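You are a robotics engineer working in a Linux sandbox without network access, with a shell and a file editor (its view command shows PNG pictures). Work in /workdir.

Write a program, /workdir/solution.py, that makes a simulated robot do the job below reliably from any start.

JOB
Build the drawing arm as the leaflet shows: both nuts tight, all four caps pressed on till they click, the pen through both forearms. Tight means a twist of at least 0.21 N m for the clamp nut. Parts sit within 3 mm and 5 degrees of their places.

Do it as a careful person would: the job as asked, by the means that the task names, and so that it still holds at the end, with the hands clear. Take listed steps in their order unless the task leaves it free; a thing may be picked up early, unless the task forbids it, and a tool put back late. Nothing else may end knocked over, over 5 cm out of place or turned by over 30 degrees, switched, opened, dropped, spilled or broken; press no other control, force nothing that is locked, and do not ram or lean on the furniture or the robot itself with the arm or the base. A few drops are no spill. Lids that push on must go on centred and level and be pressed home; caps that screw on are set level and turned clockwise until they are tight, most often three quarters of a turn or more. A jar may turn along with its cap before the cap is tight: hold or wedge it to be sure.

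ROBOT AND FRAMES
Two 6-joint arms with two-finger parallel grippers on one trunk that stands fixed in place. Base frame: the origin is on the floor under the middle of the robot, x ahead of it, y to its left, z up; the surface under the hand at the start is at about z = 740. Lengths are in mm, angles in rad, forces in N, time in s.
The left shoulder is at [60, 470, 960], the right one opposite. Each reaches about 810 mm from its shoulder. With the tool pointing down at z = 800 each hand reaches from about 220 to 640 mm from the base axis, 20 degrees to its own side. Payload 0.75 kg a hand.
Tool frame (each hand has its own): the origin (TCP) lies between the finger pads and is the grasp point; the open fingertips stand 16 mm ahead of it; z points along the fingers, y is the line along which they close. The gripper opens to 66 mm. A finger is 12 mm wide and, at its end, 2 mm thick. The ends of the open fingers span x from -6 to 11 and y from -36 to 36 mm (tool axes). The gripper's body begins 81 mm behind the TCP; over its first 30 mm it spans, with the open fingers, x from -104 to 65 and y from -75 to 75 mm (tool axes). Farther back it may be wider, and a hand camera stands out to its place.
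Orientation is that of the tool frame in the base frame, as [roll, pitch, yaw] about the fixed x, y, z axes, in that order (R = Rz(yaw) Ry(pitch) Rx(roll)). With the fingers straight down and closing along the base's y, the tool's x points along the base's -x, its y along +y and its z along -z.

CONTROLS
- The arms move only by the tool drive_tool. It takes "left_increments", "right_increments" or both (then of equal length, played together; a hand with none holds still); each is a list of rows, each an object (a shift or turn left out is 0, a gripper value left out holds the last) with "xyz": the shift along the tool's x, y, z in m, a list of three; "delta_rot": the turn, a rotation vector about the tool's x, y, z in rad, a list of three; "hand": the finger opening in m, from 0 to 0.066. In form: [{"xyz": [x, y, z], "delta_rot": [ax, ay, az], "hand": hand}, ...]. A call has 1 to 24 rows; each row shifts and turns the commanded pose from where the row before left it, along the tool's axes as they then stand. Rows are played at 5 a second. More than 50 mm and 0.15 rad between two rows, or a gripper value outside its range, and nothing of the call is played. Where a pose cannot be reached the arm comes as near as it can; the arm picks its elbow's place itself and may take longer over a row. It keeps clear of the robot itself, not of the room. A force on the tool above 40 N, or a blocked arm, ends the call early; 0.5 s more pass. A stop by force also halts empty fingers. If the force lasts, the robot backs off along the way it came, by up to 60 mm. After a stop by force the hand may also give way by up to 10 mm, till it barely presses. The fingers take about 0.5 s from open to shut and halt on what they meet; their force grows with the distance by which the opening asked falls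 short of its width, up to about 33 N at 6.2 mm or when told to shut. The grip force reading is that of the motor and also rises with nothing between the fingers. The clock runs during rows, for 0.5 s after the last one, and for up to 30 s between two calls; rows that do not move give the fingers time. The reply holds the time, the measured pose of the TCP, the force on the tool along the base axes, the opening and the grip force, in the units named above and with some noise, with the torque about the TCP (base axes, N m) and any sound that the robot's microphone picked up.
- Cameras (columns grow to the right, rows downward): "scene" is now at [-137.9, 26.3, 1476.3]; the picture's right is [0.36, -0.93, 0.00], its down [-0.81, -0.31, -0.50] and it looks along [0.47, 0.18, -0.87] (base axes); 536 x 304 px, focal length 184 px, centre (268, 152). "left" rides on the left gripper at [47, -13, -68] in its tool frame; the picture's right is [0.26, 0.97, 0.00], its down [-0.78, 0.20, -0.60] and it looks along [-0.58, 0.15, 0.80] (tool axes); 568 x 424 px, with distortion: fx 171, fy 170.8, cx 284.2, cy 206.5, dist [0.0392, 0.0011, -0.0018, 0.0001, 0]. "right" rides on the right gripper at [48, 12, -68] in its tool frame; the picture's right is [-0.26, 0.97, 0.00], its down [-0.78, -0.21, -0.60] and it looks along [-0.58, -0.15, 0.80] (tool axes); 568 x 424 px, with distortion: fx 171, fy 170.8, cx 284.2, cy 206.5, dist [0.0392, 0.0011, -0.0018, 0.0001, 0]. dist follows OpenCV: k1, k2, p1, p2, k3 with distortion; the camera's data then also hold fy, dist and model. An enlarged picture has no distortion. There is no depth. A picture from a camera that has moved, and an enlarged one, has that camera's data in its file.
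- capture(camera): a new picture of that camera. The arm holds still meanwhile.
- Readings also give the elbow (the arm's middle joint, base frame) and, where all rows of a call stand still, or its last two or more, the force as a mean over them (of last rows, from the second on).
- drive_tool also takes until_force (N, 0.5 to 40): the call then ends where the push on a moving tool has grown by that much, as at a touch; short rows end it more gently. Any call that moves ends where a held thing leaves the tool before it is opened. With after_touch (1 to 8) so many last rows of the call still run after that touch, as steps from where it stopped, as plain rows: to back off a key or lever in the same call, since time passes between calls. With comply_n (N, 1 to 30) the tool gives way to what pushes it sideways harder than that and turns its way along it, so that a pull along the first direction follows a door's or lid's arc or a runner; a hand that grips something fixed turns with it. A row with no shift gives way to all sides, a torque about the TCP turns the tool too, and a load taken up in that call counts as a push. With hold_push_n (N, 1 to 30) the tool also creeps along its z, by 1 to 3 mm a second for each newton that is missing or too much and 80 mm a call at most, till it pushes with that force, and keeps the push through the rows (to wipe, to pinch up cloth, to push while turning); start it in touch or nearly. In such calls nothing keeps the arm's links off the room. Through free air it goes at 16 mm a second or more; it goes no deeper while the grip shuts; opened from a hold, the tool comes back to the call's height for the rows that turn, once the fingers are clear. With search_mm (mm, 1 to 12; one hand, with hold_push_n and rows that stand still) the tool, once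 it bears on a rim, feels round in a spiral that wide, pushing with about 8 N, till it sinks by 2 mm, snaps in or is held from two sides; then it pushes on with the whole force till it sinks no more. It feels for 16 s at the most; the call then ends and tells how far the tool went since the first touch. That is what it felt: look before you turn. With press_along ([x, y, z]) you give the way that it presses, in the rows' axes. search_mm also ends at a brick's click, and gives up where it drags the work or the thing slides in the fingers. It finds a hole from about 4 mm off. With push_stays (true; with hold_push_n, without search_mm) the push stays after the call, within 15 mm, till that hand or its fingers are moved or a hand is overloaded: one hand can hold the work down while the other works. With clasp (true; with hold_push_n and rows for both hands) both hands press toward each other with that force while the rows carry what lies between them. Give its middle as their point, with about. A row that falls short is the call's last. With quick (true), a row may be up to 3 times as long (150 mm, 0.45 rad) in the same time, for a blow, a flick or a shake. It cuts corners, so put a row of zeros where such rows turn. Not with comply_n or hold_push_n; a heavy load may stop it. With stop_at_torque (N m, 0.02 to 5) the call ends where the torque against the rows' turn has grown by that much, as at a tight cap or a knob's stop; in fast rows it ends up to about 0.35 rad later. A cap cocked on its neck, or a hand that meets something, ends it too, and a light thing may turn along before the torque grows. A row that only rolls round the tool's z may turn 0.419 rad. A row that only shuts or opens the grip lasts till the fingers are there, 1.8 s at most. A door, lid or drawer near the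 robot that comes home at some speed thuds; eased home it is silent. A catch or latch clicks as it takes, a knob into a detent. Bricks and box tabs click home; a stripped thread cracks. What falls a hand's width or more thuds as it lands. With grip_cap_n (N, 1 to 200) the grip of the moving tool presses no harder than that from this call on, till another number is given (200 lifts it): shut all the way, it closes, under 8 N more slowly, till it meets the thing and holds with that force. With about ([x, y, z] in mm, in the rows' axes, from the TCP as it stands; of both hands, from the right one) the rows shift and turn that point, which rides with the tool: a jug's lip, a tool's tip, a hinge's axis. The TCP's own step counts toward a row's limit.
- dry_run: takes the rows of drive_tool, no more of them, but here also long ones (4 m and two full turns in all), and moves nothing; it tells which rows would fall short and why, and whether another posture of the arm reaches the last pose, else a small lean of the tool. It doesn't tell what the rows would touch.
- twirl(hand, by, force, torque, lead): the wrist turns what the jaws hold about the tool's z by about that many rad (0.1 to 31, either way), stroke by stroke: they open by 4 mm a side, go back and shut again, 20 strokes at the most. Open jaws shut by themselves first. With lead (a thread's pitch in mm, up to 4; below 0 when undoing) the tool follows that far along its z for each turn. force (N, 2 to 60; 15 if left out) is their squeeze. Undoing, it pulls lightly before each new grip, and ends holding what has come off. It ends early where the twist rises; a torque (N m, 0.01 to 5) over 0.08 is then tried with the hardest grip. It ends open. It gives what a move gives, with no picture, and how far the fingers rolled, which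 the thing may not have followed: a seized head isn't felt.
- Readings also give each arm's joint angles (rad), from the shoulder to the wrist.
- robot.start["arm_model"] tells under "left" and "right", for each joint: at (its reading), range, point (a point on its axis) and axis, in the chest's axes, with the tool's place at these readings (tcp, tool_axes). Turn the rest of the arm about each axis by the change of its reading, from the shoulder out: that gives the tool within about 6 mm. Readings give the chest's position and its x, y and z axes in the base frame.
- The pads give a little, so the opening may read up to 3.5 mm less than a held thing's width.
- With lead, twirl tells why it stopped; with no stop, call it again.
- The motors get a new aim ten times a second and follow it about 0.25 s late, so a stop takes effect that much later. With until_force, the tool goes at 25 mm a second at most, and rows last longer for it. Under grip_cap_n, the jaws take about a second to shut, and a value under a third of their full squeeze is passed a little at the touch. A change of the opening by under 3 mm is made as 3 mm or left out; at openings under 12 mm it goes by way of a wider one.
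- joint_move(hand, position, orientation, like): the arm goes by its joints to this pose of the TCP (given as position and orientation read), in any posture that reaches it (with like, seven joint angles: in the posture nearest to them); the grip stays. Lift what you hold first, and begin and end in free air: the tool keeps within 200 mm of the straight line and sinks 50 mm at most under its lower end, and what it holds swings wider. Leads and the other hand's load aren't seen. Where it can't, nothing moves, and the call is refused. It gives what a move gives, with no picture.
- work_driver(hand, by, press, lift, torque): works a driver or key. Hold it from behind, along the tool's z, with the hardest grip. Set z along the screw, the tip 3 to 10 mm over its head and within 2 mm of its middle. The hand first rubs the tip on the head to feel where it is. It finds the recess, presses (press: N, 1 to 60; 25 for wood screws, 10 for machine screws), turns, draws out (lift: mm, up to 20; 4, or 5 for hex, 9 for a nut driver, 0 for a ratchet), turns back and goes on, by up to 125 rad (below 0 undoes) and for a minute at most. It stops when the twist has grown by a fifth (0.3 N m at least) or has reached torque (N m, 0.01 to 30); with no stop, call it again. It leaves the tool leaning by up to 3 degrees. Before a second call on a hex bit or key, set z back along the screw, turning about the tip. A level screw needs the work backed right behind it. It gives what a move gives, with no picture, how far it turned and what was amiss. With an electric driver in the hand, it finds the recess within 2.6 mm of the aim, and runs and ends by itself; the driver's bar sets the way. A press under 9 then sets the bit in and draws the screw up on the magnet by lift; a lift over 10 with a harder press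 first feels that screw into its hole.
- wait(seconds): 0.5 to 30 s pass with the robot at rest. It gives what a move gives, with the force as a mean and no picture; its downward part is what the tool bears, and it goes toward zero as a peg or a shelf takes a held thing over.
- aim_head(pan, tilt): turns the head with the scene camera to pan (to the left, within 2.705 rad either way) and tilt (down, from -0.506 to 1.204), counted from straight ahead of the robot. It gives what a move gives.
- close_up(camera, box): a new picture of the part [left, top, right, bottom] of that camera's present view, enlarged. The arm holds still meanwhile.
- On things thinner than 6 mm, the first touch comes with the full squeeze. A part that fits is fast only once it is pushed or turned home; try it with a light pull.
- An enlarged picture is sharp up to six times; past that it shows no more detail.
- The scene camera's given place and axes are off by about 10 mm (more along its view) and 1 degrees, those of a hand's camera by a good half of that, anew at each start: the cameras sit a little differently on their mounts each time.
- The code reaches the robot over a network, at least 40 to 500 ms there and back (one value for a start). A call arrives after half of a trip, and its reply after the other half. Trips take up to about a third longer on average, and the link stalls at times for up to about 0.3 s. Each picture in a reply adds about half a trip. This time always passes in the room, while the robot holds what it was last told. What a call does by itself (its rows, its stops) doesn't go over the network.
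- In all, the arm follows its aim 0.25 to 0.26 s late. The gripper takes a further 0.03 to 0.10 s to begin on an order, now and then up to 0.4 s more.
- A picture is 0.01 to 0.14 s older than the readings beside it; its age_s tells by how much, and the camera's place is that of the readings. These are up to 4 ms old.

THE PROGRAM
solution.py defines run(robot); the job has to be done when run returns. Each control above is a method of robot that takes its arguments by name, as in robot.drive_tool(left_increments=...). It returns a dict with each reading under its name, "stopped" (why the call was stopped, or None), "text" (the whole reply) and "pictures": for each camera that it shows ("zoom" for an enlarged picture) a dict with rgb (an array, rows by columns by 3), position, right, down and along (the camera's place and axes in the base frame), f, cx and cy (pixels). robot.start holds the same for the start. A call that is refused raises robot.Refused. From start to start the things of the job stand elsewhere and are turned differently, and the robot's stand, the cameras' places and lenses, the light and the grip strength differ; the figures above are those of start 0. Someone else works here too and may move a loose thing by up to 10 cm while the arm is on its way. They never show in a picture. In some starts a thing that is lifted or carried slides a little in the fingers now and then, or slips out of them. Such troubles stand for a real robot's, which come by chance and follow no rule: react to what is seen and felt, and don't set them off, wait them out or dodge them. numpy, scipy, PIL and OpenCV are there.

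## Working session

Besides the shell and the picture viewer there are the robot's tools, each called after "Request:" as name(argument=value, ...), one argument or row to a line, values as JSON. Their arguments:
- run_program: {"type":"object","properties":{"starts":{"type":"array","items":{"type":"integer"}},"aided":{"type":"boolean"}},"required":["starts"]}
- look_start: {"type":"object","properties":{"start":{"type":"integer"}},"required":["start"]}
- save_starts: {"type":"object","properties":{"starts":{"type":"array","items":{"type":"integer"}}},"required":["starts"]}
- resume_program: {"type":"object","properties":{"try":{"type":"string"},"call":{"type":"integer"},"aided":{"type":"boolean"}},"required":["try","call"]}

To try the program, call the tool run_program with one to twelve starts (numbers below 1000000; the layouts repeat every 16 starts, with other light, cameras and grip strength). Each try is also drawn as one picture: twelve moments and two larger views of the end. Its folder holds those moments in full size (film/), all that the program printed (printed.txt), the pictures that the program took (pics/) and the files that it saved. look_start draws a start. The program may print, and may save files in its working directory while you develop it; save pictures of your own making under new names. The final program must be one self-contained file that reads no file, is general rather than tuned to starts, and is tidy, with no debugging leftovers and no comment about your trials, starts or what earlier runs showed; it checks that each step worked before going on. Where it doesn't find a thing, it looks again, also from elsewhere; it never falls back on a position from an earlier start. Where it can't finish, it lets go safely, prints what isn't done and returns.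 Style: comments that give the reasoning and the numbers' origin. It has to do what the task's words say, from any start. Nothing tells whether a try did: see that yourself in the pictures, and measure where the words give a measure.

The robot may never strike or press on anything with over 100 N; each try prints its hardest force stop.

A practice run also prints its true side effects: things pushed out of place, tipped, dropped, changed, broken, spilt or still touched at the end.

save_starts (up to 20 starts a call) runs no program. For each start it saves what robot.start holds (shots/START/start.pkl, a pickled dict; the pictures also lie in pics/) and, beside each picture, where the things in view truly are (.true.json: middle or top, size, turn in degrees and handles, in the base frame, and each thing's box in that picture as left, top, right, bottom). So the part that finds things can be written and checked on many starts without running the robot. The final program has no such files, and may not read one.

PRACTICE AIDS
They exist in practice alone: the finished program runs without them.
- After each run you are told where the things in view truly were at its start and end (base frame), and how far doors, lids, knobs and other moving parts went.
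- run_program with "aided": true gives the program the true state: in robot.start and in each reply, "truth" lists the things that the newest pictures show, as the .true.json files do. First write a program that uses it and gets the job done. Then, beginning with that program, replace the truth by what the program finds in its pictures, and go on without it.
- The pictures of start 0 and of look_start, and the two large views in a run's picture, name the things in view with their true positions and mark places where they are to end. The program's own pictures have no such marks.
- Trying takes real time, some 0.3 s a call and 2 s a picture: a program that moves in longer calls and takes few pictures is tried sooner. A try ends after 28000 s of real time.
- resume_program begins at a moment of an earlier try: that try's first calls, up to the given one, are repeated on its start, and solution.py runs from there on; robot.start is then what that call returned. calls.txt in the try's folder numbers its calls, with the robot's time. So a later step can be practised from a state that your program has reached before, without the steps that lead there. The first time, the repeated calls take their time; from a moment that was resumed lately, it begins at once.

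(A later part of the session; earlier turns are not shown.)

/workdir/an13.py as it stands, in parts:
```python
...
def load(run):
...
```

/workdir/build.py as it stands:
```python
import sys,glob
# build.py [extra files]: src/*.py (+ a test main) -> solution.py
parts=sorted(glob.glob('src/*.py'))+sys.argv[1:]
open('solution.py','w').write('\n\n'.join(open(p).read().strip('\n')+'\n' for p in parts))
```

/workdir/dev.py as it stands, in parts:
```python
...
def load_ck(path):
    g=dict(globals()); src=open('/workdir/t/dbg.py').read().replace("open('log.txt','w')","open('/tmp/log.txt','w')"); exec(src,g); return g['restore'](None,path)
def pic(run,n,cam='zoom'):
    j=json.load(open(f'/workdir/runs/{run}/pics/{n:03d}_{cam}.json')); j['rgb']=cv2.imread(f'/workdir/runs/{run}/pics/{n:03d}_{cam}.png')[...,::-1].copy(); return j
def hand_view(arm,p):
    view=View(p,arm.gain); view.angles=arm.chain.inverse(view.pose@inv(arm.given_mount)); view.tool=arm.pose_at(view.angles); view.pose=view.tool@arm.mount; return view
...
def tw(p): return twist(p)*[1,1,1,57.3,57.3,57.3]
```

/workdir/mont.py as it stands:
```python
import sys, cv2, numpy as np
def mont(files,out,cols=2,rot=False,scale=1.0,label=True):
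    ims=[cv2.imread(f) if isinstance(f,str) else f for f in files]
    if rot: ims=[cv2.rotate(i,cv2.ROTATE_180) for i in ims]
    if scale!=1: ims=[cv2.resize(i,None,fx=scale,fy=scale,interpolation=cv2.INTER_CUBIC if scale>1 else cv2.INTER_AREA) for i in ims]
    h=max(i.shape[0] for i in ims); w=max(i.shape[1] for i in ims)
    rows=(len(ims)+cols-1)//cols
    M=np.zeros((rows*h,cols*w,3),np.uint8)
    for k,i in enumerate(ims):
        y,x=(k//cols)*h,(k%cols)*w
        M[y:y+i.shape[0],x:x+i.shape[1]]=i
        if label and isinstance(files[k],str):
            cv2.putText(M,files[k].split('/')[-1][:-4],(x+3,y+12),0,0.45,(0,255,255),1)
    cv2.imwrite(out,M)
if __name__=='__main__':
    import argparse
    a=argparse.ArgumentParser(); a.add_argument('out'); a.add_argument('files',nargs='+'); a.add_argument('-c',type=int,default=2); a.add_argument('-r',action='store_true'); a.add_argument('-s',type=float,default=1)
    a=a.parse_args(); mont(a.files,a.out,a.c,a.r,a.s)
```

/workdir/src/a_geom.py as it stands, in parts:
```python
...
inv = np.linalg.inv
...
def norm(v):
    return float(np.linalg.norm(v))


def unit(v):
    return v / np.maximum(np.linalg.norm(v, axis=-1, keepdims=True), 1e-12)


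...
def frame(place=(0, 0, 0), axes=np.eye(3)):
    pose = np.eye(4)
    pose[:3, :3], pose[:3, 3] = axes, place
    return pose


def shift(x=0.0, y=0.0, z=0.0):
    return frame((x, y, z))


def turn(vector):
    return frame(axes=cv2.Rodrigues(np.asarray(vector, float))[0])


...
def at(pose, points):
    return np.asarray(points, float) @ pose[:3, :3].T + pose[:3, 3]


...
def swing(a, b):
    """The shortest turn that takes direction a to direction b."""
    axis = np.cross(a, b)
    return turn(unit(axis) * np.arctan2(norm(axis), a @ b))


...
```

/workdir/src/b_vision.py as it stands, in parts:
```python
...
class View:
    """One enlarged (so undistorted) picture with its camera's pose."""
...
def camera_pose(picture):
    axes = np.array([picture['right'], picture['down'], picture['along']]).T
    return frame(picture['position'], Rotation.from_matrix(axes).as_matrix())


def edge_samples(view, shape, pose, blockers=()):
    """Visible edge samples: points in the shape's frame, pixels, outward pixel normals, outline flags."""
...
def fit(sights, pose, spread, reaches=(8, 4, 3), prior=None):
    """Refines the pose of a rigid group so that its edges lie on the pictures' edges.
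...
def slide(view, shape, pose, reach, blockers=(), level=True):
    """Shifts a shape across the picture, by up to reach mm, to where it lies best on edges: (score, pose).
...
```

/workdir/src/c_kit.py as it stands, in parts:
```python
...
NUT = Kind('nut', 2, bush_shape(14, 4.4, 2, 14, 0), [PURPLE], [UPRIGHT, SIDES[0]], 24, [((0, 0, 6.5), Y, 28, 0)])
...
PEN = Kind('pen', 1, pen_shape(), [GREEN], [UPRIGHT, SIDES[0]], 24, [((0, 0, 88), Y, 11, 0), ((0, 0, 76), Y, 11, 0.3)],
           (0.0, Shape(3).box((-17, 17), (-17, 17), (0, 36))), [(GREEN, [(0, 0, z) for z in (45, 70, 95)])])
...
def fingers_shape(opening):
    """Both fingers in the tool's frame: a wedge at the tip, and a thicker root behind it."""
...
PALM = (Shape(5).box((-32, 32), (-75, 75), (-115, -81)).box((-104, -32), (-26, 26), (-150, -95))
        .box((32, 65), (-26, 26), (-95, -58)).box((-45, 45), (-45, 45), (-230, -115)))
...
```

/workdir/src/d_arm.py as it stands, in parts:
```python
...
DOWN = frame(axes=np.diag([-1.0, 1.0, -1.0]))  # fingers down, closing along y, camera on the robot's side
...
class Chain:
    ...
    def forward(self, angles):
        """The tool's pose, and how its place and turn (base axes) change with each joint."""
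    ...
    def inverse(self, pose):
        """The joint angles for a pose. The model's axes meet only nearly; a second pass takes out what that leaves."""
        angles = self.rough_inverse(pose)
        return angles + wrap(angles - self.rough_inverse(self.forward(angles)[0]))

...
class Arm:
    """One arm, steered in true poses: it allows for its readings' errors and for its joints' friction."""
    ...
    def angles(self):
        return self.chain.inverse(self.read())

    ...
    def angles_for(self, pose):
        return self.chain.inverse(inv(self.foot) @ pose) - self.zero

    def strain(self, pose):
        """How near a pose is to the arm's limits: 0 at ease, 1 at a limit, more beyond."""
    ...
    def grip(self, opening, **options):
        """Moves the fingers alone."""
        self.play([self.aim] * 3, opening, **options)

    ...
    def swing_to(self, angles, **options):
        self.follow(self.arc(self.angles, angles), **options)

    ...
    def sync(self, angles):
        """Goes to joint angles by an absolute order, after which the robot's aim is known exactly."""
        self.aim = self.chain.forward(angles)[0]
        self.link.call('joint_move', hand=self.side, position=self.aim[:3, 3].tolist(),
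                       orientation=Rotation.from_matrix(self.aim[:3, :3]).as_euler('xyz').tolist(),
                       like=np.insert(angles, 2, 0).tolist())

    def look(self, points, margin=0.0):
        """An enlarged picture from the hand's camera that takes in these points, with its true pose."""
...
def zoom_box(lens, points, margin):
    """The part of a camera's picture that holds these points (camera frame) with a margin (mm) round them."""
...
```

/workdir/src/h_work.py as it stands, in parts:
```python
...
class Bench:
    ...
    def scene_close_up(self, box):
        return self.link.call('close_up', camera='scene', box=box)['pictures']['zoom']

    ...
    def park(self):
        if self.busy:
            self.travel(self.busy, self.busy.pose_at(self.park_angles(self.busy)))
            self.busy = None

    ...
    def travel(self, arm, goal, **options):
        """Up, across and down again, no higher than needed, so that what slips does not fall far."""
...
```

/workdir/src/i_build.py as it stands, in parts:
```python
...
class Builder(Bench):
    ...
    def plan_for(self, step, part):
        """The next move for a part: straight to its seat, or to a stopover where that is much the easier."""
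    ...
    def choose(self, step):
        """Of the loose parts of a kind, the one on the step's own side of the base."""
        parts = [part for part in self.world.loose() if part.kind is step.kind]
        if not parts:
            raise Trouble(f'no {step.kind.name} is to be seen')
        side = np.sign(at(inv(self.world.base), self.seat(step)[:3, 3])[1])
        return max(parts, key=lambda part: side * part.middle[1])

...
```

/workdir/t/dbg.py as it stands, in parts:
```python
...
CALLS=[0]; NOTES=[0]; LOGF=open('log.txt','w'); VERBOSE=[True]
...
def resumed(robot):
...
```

Request:
resume_program(
  try="014_start12",
  call=133,
)

```text
start 12: the program ran to its end; ended at 861 s after 151 calls; force stops 0; side effects: da base is still touched; da nut1 is still touched; da bar is still touched; picture: runs/017_start12/film.png
truly, at the start (base frame, mm): drawing slate middle [315.0, 150.0, 761.0], turned -90.0 degrees; servo motor middle [408.0, 54.0, 780.0], turned -128.0 degrees; upper arm middle [435.0, 247.0, 768.0], turned -90.0 degrees; spacer ring middle [265.0, -250.0, 755.0], turned 60.0 degrees; footed forearm middle [515.0, 231.0, 775.0], turned -90.0 degrees; servo motor middle [282.0, -295.0, 780.0], turned 66.0 degrees; upper arm middle [380.0, 247.0, 768.0], turned -90.0 degrees; spacer ring middle [370.0, -400.0, 755.0], turned -90.0 degrees; plain forearm middle [445.0, -354.0, 763.0], turned -90.0 degrees; clamp bar middle [525.0, -340.0, 762.0], turned -90.0 degrees; felt pen middle [524.0, -470.0, 802.0], turned -90.0 degrees; shaft cap middle [312.0, 37.0, 756.0], turned 130.0 degrees; elbow cap middle [305.0, -400.0, 756.0], turned -90.0 degrees; clamp nut middle [497.0, 64.0, 757.0], turned -64.0 degrees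; elbow cap middle [374.0, -558.0, 746.0], turned 37.0 degrees; clamp nut middle [445.0, -470.0, 757.0], turned -90.0 degrees
truly, at the end (base frame, mm): drawing slate middle [348.0, -15.0, 763.0], turned 87.0 degrees; servo motor middle [477.0, 7.0, 790.0], turned -93.0 degrees; upper arm middle [435.0, 248.0, 768.0], turned -90.0 degrees; footed forearm middle [515.0, 232.0, 775.0], turned -90.0 degrees; servo motor middle [474.0, -52.0, 790.0], turned -93.0 degrees; upper arm middle [380.0, 248.0, 768.0], turned -90.0 degrees; plain forearm middle [445.0, -353.0, 763.0], turned -90.0 degrees; clamp bar middle [489.0, -23.0, 800.0], turned -92.0 degrees; felt pen middle [522.0, -467.0, 802.0], turned -102.0 degrees; shaft cap middle [381.0, 128.0, 756.0], turned 148.0 degrees; clamp nut middle [382.0, 171.0, 757.0], turned 144.0 degrees; shaft cap middle [450.0, 158.0, 756.0], turned 98.0 degrees; elbow cap middle [374.0, -558.0, 746.0], turned 37.0 degrees; clamp nut middle [486.0, -80.0, 817.0], turned -168.0 degrees; plotter lesson board middle [415.0, -100.0, 771.0], turned -90.0 degrees; plotter base middle [423.0, -20.0, 784.0], turned -93.0 degrees
restored /workdir/runs/014_start12/ck_133.pkl 346.8 347.0
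133 STEP left servo
155 sunk [-1.2 -0.4 -12.1] 12 [-7.7 9.7 6.7] 
156 searched stopped in row 2 (left hand): it sank and bears again, or is held from two sides; the commanded pose is now the measured one [0.6 -2.0 -0.1] [-4.7 6.4 0.6] 
160 STEP right servo
183 sunk [-0.7 -1.6 -12.3] 12 [-3.3 -0.7 12.9] 
184 searched stopped in row 2 (right hand): it sank and bears again, or is held from two sides; the commanded pose is now the measured one [-0.1 3.7 -0.2] [-0.6 -0.1 4.5] 
188 STEP slate
214 sunk [-0.2 -0.8 -3.2] 4 [-4.9 5.5 4.1] 
215 home [-0.7 -0.2 -2.2] [-6.1 7.3 7.3] 
216 searched None [-1.4 -0.3 0.9] [-7.5 -6.5 11.0] 
220 STEP clamp bar
245 sunk [0.1 0.0 -15.6] 23 [0.7 1.3 2.4] 
246 home [0.2 0.1 1.0] [0.3 1.4 3.4] 
250 STEP right nut
275 sunk [-1.5 -0.6 -13.3] 15 [0.7 1.4 10.0] 
277 ['chest position: [-0.1, -0.0, 960.0]', 'chest axes: [[1.0, 0.0, 0.0], [0.0, 1.0, 0.0], [0.0, 0.0, 1.0]]', 'head pan, tilt: [-0.099, 0.867]', 'stopped: the force on the tool changed by as much as was asked; the commanded pose is now the measured one', 'fingers rolled: 2.461', 'strokes: 3'] [5.7 3.0 -3.9]
279 ['chest position: [-0.1, -0.0, 960.0]', 'chest axes: [[1.0, 0.0, 0.0], [0.0, 1.0, 0.0], [0.0, 0.0, 1.0]]', 'head pan, tilt: [-0.099, 0.867]', 'fingers rolled: 2.321', 'strokes: 5', 'stopped: the arm has no room for the strokes'] [6.9 4.0 1.6]
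281 ['chest position: [-0.2, -0.0, 960.0]', 'chest axes: [[1.0, 0.0, 0.0001], [0.0, 1.0, 0.0], [-0.0001, 0.0, 1.0]]', 'head pan, tilt: [-0.099, 0.867]', 'fingers rolled: 0.052', 'strokes: 3', 'stopped: the arm has no room for the strokes'] [10.5 7.6 11.7]
283 ['chest position: [-0.1, -0.0, 960.0]', 'chest axes: [[1.0, 0.0, 0.0], [0.0, 1.0, 0.0], [0.0, 0.0, 1.0]]', 'head pan, tilt: [-0.099, 0.867]', 'fingers rolled: 0.0', 'strokes: 0', 'stopped: the grip shut on nothing'] [12.4 7.5 35.9]
Traceback (most recent call last):
  File "solution.py", line 1777, in run
    say('STEP',s.name,loud=True); b.fit_part(s); checkpoint(b,s.name)
                                  ~~~~~~~~~~^^^
  File "solution.py", line 1609, in fit_part
    return self.assemble(step, move)
           ~~~~~~~~~~~~~^^^^^^^^^^^^
  File "solution.py", line 1688, in assemble
    raise Trouble('stop')
<run_path>.Trouble: stop
```

```bash
cd /workdir && awk '$1>=188' runs/017_start12/log.txt | cut -c1-150 | grep -v chest; cd runs/017_start12; python3 ../../mont.py ../../v/m.png $(ls n02[0-9]*_load.jpg n02*after.jpg | sort | tail -12) -c 4 -s 0.8
```

```text
188 after [-0.7 -3.9 0.2] [0.2 -0.4]
188 CHECKPOINT right servo t 483 cpu 7
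188 STEP slate
192 inspect slate 1.00 [-0.3 0.4 0.4 -0.2 0.0 -0.1]
200 grip 54.80 miss [0.6 -0.7 -0.1 -0.1 0.0 -0.1] [0.3 -0.3 -0.2 -0.1 -0.1 -0.0]
201 move left True 0.33 lean 10.00 [0.0 0.0 5.5] 66 66
205 load slate 0.97 [-0.1 0.7 -0.2 0.1 -0.2 -0.1]
205 seat-base 0.97 [-0.5 -2.8 0.2 -0.2 -0.0 -0.6]
213 hover [0.7 -1.8 0.2] [0.0 0.2 -0.2]
214 sunk [-0.2 -0.8 -3.2] 4 [-4.9 5.5 4.1] 
215 home [-0.7 -0.2 -2.2] [-6.1 7.3 7.3] 
216 searched None [-1.4 -0.3 0.9] [-7.5 -6.5 11.0] 
217 load slate 0.97 [0.1 0.1 -1.0 0.0 -1.1 0.2]
217 seen [1.4 0.3 -0.9] [1.3 0.5 0.1]
220 after [2.7 3.2 2.9] [0.5 -1.4]
220 CHECKPOINT slate t 569 cpu 9
220 STEP clamp bar
224 inspect clamp bar 0.99 [-0.4 0.4 0.8 -0.1 1.4 0.2]
234 grip 16.80 miss [5.6 -5.4 6.8 -0.0 -1.4 -0.5] [0.9 0.1 -0.0 0.2 -0.2 -0.0]
235 move right True 0.55 lean 30.00 [0.0 0.0 5.5] 34 34
239 load clamp bar 0.85 [0.3 -0.2 1.4 0.5 0.2 -2.2]
239 seat-base 0.91 [10.5 5.7 -0.1 -0.0 0.1 -1.5]
244 hover [0.1 -0.4 0.4] [-0.0 -0.1 0.1]
245 sunk [0.1 0.0 -15.6] 23 [0.7 1.3 2.4] 
246 home [0.2 0.1 1.0] [0.3 1.4 3.4] 
247 load clamp bar 0.92 [0.6 -0.1 1.0 0.2 -0.5 0.5]
247 seen [-0.2 -0.1 -1.0] [-0.3 0.8 -1.5]
250 after [0.3 -1.1 0.1] [2.6 -0.1]
250 CHECKPOINT clamp bar t 639 cpu 12
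250 STEP right nut
254 inspect nut 0.96 [-1.2 2.1 0.3 -0.3 -0.8 3.9]
262 grip 26.90 miss [0.2 -0.4 0.2 0.0 0.1 -0.0] [0.6 -0.5 -0.3 -0.0 -0.1 0.1]
263 move right True 1.25 lean 5.00 [0.0 0.0 6.5] 44 44
268 load nut 0.78 [-0.2 -0.0 -1.4 0.2 -0.1 0.1]
268 seat-base 0.90 [0.3 -0.4 -0.0 0.2 -0.0 -0.1]
274 hover [0.3 0.2 0.7] [-0.2 0.1 0.2]
275 sunk [-1.5 -0.6 -13.3] 15 [0.7 1.4 10.0] 
275 CHECKPOINT nut on t 701 cpu 15
276 load nut 0.84 [-0.2 -0.1 0.3 0.1 -0.5 0.1]
278 load nut 0.84 [-1.8 0.1 -1.8 0.0 7.0 0.0]
280 load nut 0.86 [-1.2 -0.0 -4.3 0.0 -5.8 -0.0]
282 load nut 0.86 [5.5 0.7 -10.1 -0.0 -0.2 -0.1]
284 load nut 0.42 [0.8 -1.5 -7.1 -0.0 -1.1 -0.0]
```

View /workdir/v/m.png

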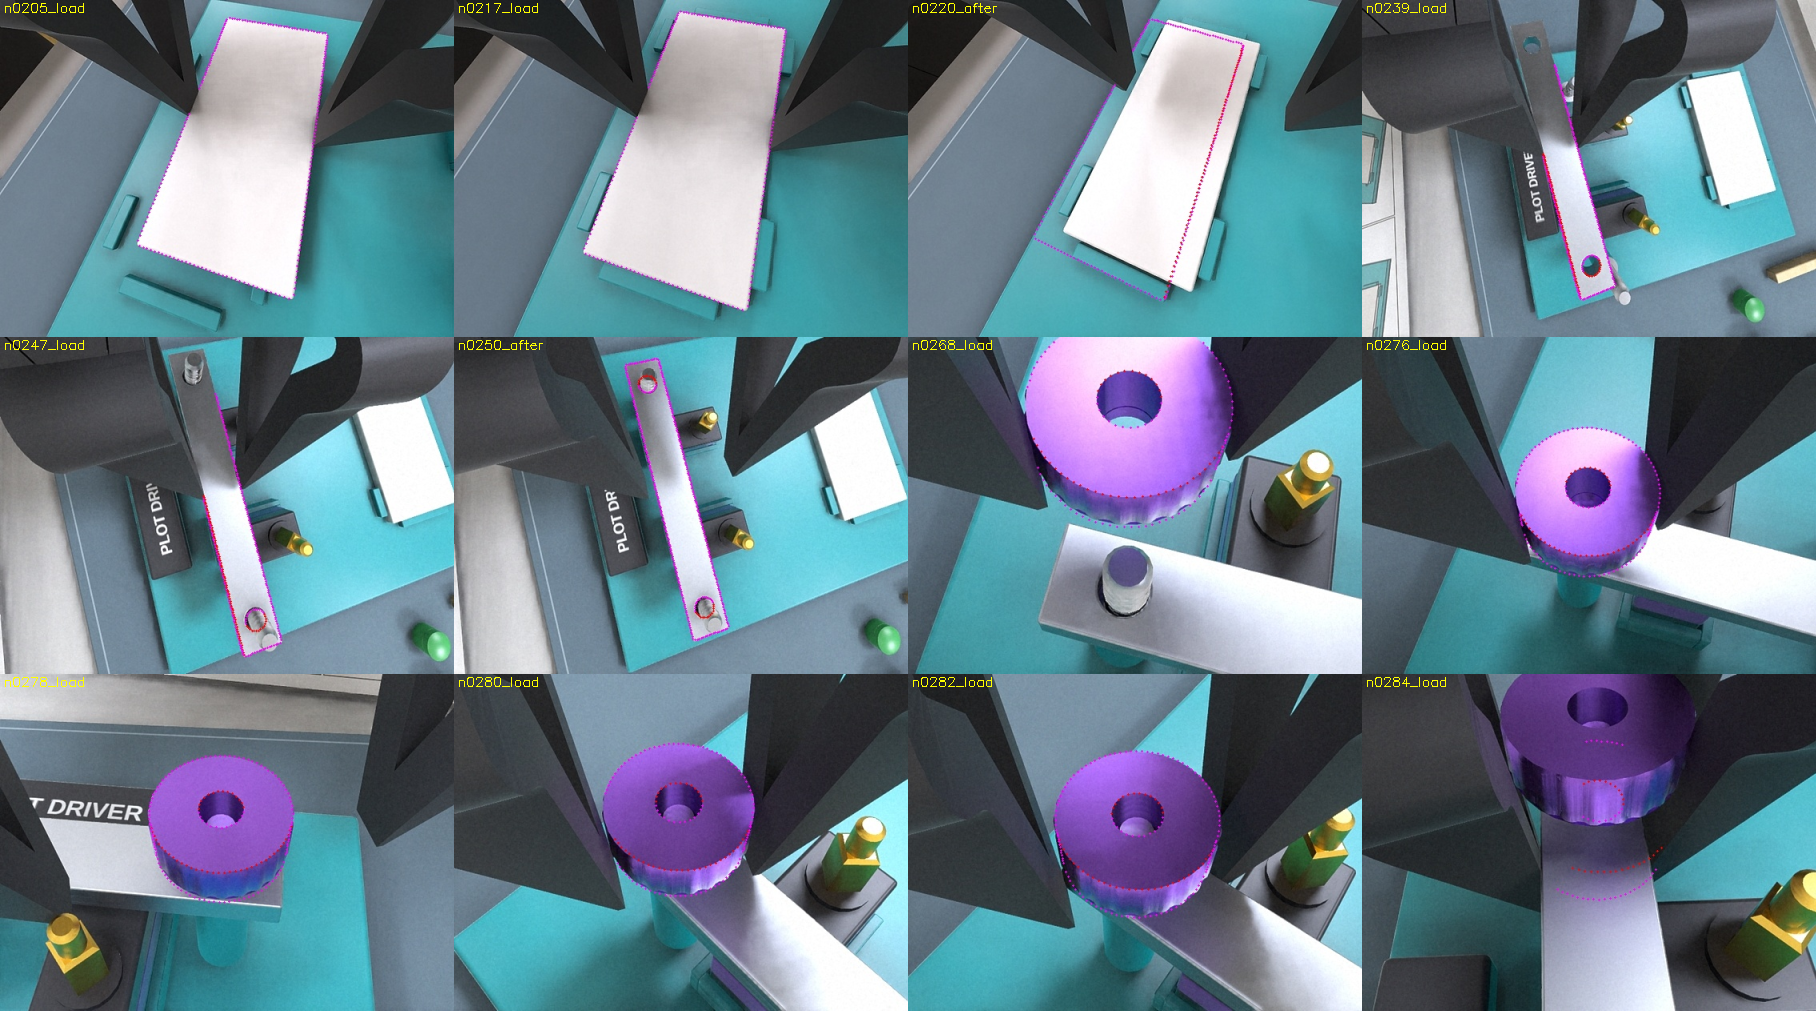

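```bash
cd /workdir && ls runs/017_start12/pics | grep png | tail -8 | tr '\n' ' '; cat > an17.py <<'E'
from dev import *
R='017_start12'
b=load_ck(f'runs/{R}/ck_275.pkl'); arm=b.arms[1]
ns=sorted(int(f[:3]) for f in os.listdir(f'runs/{R}/pics') if f.endswith('zoom.png'))[-5:]
seat=b.seat(b.steps[5]); ims=[]
for n in ns:
    v=hand_view(arm,pic(R,n)); best=[]
    for z in (2,6,10,14):
        p=slide(v,NUT.shape,shift(z=z)@seat,8)[1]
        q,share,_=fit([(v,NUT.shape,np.eye(4),())],p,(5,5,5,.05,.05,.001),(24,16,12,8,4,3)); best.append((share,q))
    share,q=max(best,key=lambda b:b[0]); print(n,round(share,2),q[:3,3]-seat[:3,3],np.degrees(q[:2,2]),'tool',v.tool[:3,3]-seat[:3,3],np.degrees(v.angles[5]))
    ims.append(v.rgb[::-1,::-1,::-1])
mont(ims[:4],'v/m.png',2,scale=1.3)
E
python3 an17.py; tail -12 runs/017_start12/calls.txt
```

```text
300_zoom.png 314_zoom.png 315_zoom.png 324_zoom.png 327_zoom.png 329_zoom.png 332_zoom.png 335_zoom.png 324 0.92 [ 1.71  0.84 13.43] [ 0.24 -0.56] tool [ 0.34 -0.12 32.19] -165.22124665065996
327 0.83 [-4.83 -2.21  5.66] [-0.8   0.12] tool [-6.4  -2.68 22.76] 24.69763733028993
329 0.77 [-8.17 -6.19  4.63] [0.86 1.43] tool [-7.15 -4.39 17.12] 165.06041605499624
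332 0.81 [-7.48 -6.27  5.38] [-0.05  0.4 ] tool [-10.74  -8.41   6.86] 173.6443237251457
335 0.35 [-5.43  3.66  1.95] [1.   0.85] tool [-11.9   -7.73 -17.36] 123.87538465028399
273 696.2 s drive_tool
274 698.4 s drive_tool
275 700.6 s drive_tool
276 700.9 s close_up
277 758.2 s twirl
278 758.4 s close_up
279 790.0 s twirl
280 790.3 s close_up
281 815.8 s twirl
282 816.1 s close_up
283 860.6 s twirl
284 860.9 s close_up
```

```bash
cd /workdir
cat >> t/dbg.py <<'E'
REC=[]
_play=Arm.play
def _recorded(self,aims,opening=None,**o):
    _play(self,aims,opening,**o); r=self.link.reply
    REC.append((CALLS[0],self.side,self.chain.inverse(self.aim),self.angles,r[self.side+'_contact_force'],r[self.side+'_moment'],r.get(self.side+'_mean force'),bool(self.load)))
Arm.play=_recorded
import atexit; atexit.register(lambda: pickle.dump(REC,open('rec.pkl','wb')))
E
cat > t/exp2.py <<'E'
def run(robot):
    b=resumed(robot); L,R=b.arms; out=[]
    b.park()
    for arm in (L,R):
      for yaw,lean in ((0,0),(1.57,0),(3,0),(-1.57,0.),(1.57,0.6),(-1.57,-0.6)) if arm is L else ((0,0),(1.57,0),(-1.57,0.)):
        pose=shift(400,arm.sign*60,900)@turn(Z*yaw)@turn(Y*lean)@DOWN
        if arm.strain(pose)>1.1: print('skip',yaw); continue
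        b.travel(arm,pose,opening=30,rest=2)
        box=zoom_box(b.lens,at(inv(camera_pose(b.lens))@arm.pose,PALM.corners),50)
        p=b.scene_close_up(box); out.append((p,arm.pose,arm.opening,arm.side,None))
      b.park()
    # side views from the right hand
    b.travel(L,shift(400,110,900)@DOWN,rest=2)
    best=None
    for x in range(200,420,30):
      for y in range(-260,-60,30):
        for z in (900,950,1000):
          for roll in np.arange(0,6.2,.5):
            for el in (0,.3,.6):
              c=np.array([x,y,z],float); d=unit(np.array([400,110,z])-c); d=unit(d-Z*el)
              t=frame(c)@swing(-Z,d)@turn(Z*roll)@DOWN
              s=at(inv(t@R.mount),[400,110,980])
              if R.strain(t)<.9 and s[2]>0 and abs(s[0])<.3*s[2] and -.7*s[2]<s[1]<-.3*s[2]:
                cost=abs(norm(s)-330)+abs(t[2,3]-950)*.3
                if not best or cost<best[0]: best=(cost,t)
    print(best)
    R.sync(R.angles_for(best[1]))
    for yaw in (0,.8,1.57,2.4,-.8,-1.57):
        pose=shift(400,110,900)@turn(Z*yaw)@DOWN
        if L.strain(pose)>1.1: continue
        L.swing_to(L.angles_for(pose),rest=2)
        v=R.look(at(L.pose,np.vstack([PALM.corners,[0,0,16]])),20); out.append((dict(rgb=v.rgb,f=v.f,cx=v.centre[0],cy=v.centre[1],position=v.pose[:3,3],right=v.pose[:3,0],down=v.pose[:3,1],along=v.pose[:3,2]),L.pose,L.opening,'left','hand'))
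    pickle.dump(out,open('grip.pkl','wb')); pickle.dump(REC,open('rec.pkl','wb'))
E
python3 build.py t/dbg.py t/exp2.py
```

```text
(no output)
```

Request:
resume_program(
  try="014_start12",
  call=133,
)

```text
start 12: the program ran to its end; ended at 455 s after 38 calls; force stops 0; side effects: none; picture: runs/018_start12/film.png
truly, at the start (base frame, mm): drawing slate middle [315.0, 150.0, 761.0], turned -90.0 degrees; servo motor middle [408.0, 54.0, 780.0], turned -128.0 degrees; upper arm middle [435.0, 247.0, 768.0], turned -90.0 degrees; spacer ring middle [265.0, -250.0, 755.0], turned 60.0 degrees; footed forearm middle [515.0, 231.0, 775.0], turned -90.0 degrees; servo motor middle [282.0, -295.0, 780.0], turned 66.0 degrees; upper arm middle [380.0, 247.0, 768.0], turned -90.0 degrees; spacer ring middle [370.0, -400.0, 755.0], turned -90.0 degrees; plain forearm middle [445.0, -354.0, 763.0], turned -90.0 degrees; clamp bar middle [525.0, -340.0, 762.0], turned -90.0 degrees; felt pen middle [524.0, -470.0, 802.0], turned -90.0 degrees; shaft cap middle [312.0, 37.0, 756.0], turned 130.0 degrees; elbow cap middle [305.0, -400.0, 756.0], turned -90.0 degrees; clamp nut middle [497.0, 64.0, 757.0], turned -64.0 degrees; elbow cap middle [374.0, -558.0, 746.0], turned 37.0 degrees; clamp nut middle [445.0, -470.0, 757.0], turned -90.0 degrees
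truly, at the end (base frame, mm): drawing slate middle [315.0, 150.0, 761.0], turned -90.0 degrees; servo motor middle [306.0, 263.0, 780.0], turned 0.0 degrees; upper arm middle [435.0, 248.0, 768.0], turned -90.0 degrees; footed forearm middle [515.0, 232.0, 775.0], turned -90.0 degrees; servo motor middle [282.0, -295.0, 780.0], turned 66.0 degrees; upper arm middle [380.0, 248.0, 768.0], turned -90.0 degrees; plain forearm middle [445.0, -353.0, 763.0], turned -90.0 degrees; clamp bar middle [525.0, -340.0, 762.0], turned -90.0 degrees; felt pen middle [524.0, -470.0, 802.0], turned -90.0 degrees; shaft cap middle [381.0, 127.0, 756.0], turned 148.0 degrees; clamp nut middle [382.0, 171.0, 757.0], turned 144.0 degrees; shaft cap middle [450.0, 158.0, 756.0], turned 98.0 degrees; clamp nut middle [445.0, -470.0, 757.0], turned -90.0 degrees; plotter base middle [426.0, -20.0, 784.0], turned -90.0 degrees; plotter lesson board middle [415.0, -100.0, 771.0], turned -90.0 degrees; drawing arm leaflet middle [725.0, -125.0, 873.0], turned -96.0 degrees
restored /workdir/runs/014_start12/ck_133.pkl 346.8 347.0
(np.float64(71.03994047221113), array([[  -0.85,   -0.52,    0.09,  380.  ],
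       [  -0.2 ,    0.48,    0.85,  -80.  ],
       [  -0.49,    0.71,   -0.51, 1000.  ],
       [   0.  ,    0.  ,    0.  ,    1.  ]]))
```

```bash
cd /workdir && cat > an18.py <<'E'
from dev import *
b=load_ck('runs/014_start12/ck_133.pkl')
D=pickle.load(open('runs/018_start12/grip.pkl','rb')); A=[];B=[]
for p,pose,op,side,kind in D:
    v=View(p)
    if not kind: v.pose=b.eye
    v.rgb=(255*(v.rgb/255.)**0.55).astype(np.uint8)
    im=v.rgb[...,::-1].copy()
    for sh,c in((PALM,(0,0,255)),(fingers_shape(round(op)),(0,255,0))):
        _,px,n,o=edge_samples(v,sh,pose)
        for q in px: cv2.circle(im,(int(q[0]),int(q[1])),1,c,-1)
    (B if kind else A).append(im)
mont(A,'v/m.png',3); mont(B,'v/m2.png',3); print(len(A),len(B))
E
python3 an18.py
```

```text
9 5
```

View /workdir/v/m2.png

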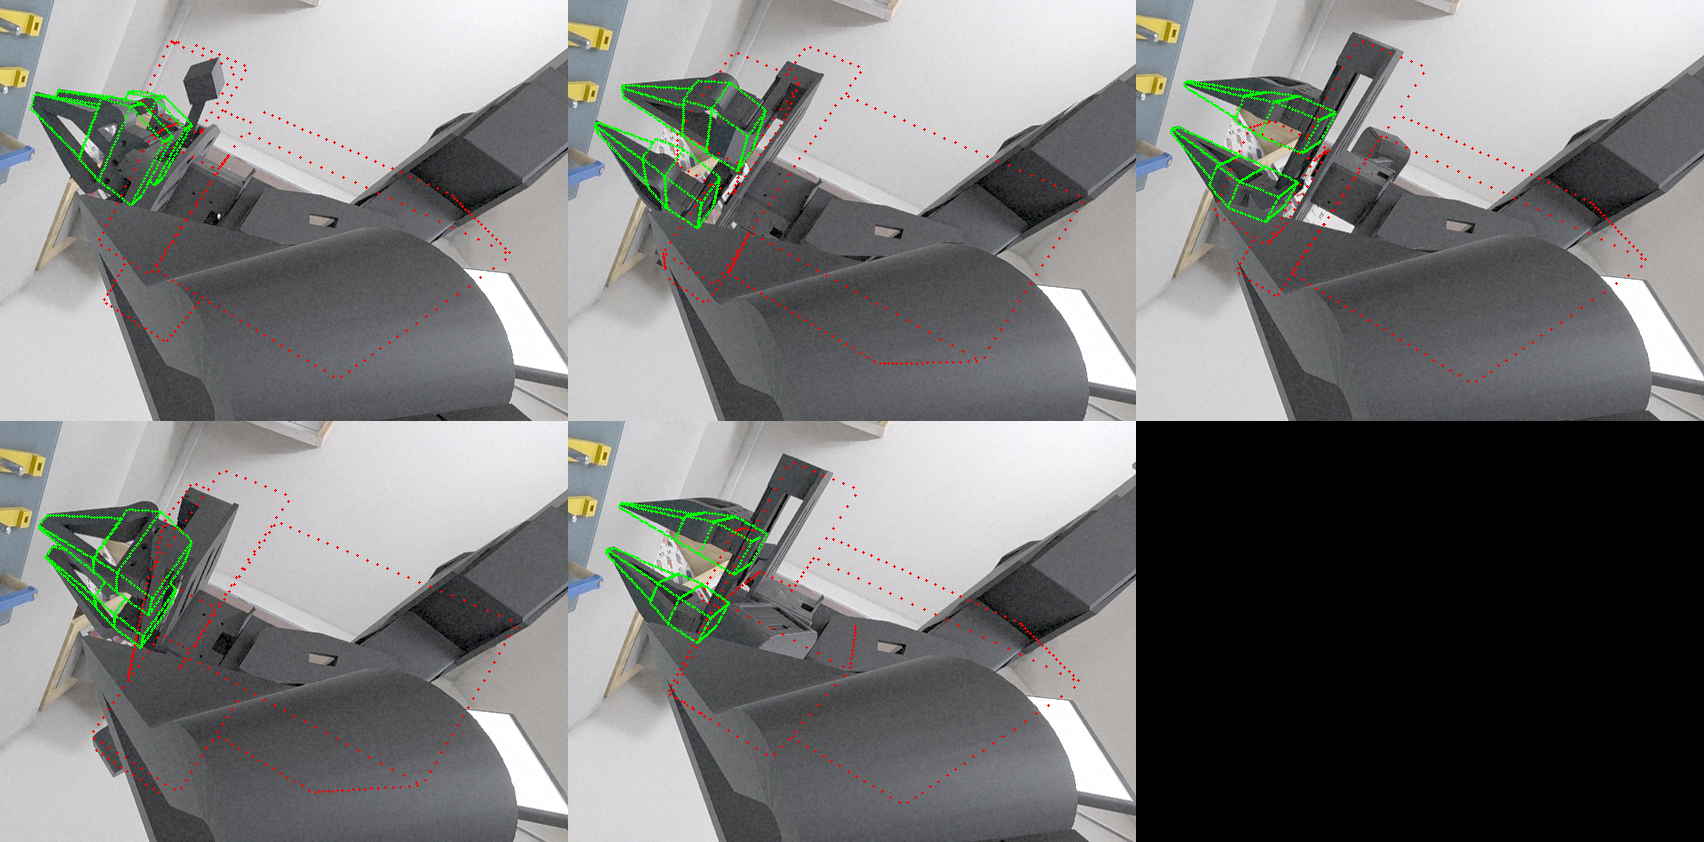

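View /workdir/v/m.png

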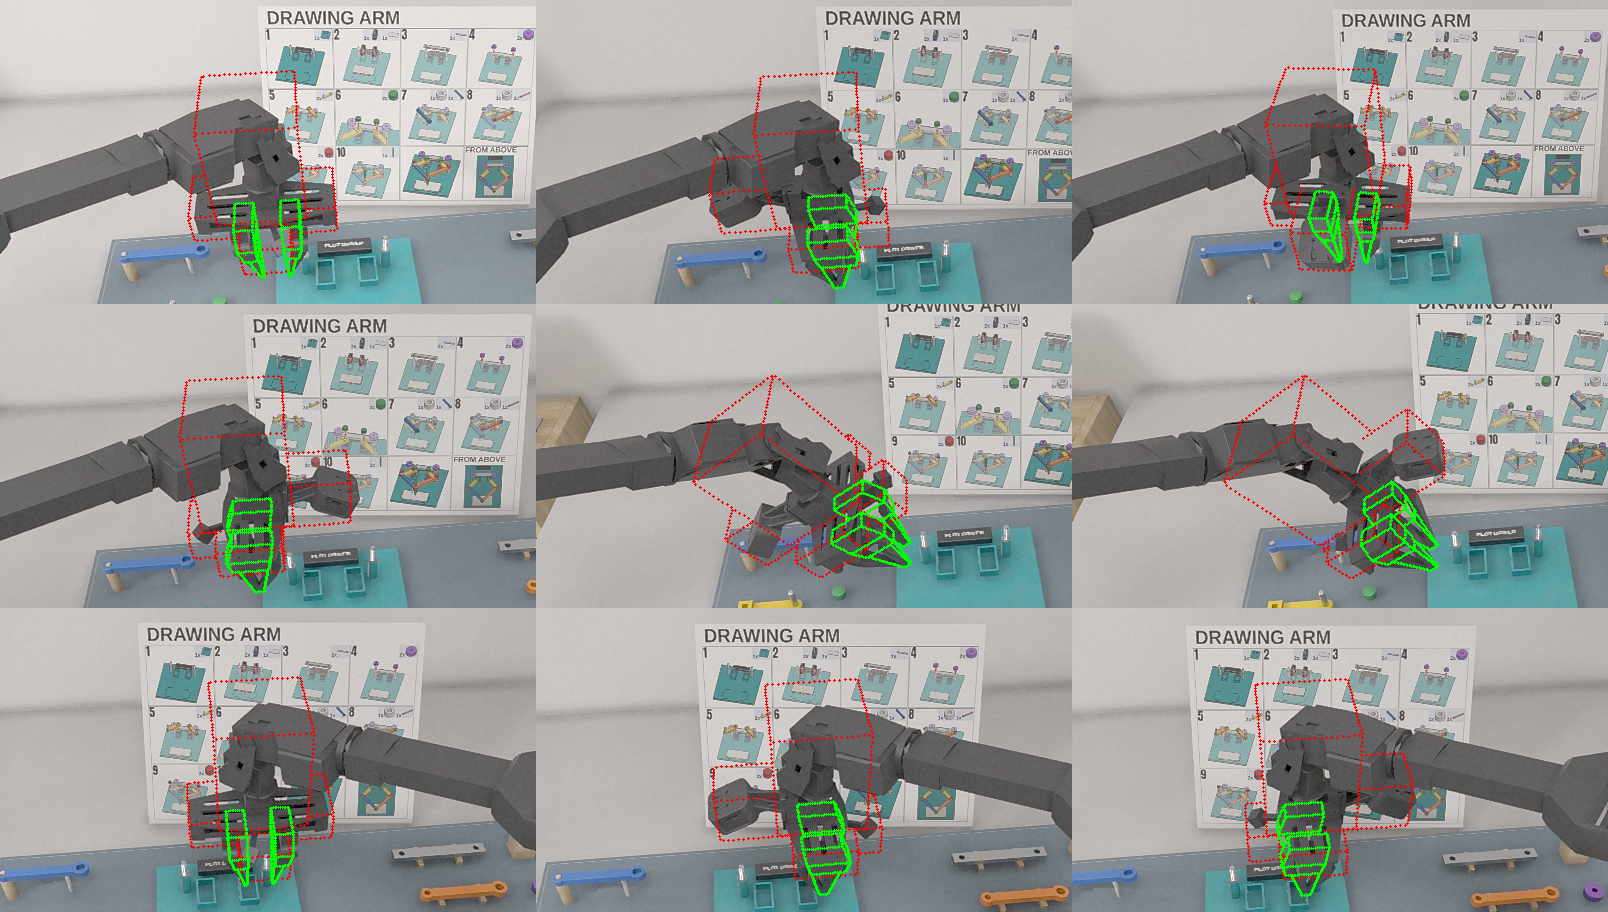

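```bash
cd /workdir && cat > an19.py <<'E'
from dev import *
b=load_ck('runs/017_start12/ck_220.pkl'); s=b.steps[3]; part=b.choose(s); m=b.plan_for(s,part)
pen=[p for p in b.world.parts if p.kind is PEN][0]
print(m.arm.side,tw(m.take.tool),'lean',np.degrees(np.arccos(-m.take.tool[2,2])),'pen top in tool',at(inv(m.take.tool)@pen.pose,[0,0,105]),'strain',m.arm.strain(m.take.tool))
REC=pickle.load(open('runs/018_start12/rec.pkl','rb'))
for c,side,aim,q,F,M,mean,load in REC[:60:2]:
    arm=b.arms[side=='right']; J=arm.chain.forward(q)[1]
    tau=J.T@np.r_[F,np.array(M)*1000]
    print(c,side[0],(aim-q)*1e3,-tau/1e3)
E
python3 an19.py
```

```text
right [ 526.96 -352.28  772.27 -110.95 -110.43  -30.01] lean 29.855597567490545 pen top in tool [ -63.94   -1.57 -132.  ] strain 0.0
135 r [ -2.27 -20.62   0.8    2.68   6.96   7.24] [-0.21  0.03  1.93 -0.17  1.28 -0.02]
138 l [  4.7   -1.32 -16.04   2.35  -0.22   6.01] [-0.21 -1.27 -3.32 -0.15 -2.26  0.02]
143 l [  3.5  -34.44  -6.53   4.04  -4.7    1.05] [ 0.37 -0.78  0.17  0.18  0.66  0.02]
149 l [  4.54   3.33 -13.51   7.26  -6.32  -3.25] [-0.05  1.14  0.93 -0.2   0.05  0.  ]
152 r [  4.09  -4.95 -13.    -0.66   1.95   4.47] [ 0.47 -1.06 -2.9   0.23 -2.14 -0.  ]
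157 r [  1.63 -39.75   6.15   1.39  -9.88   6.68] [-0.07 -1.49 -1.35  0.06 -0.38  0.03]
160 l [  9.1    4.38 -17.31  -0.09 -13.76   4.51] [ 0.41 -0.67 -2.82  0.21 -2.05  0.02]
164 l [ 6.67  6.11 -9.91  1.03 -6.64  4.96] [-0.11  1.44  1.57  0.02  0.45  0.  ]
168 l [  5.19   6.03 -14.72   4.06  -4.88   0.82] [ 0.46  0.49 -0.31  0.17 -0.41 -0.  ]
```

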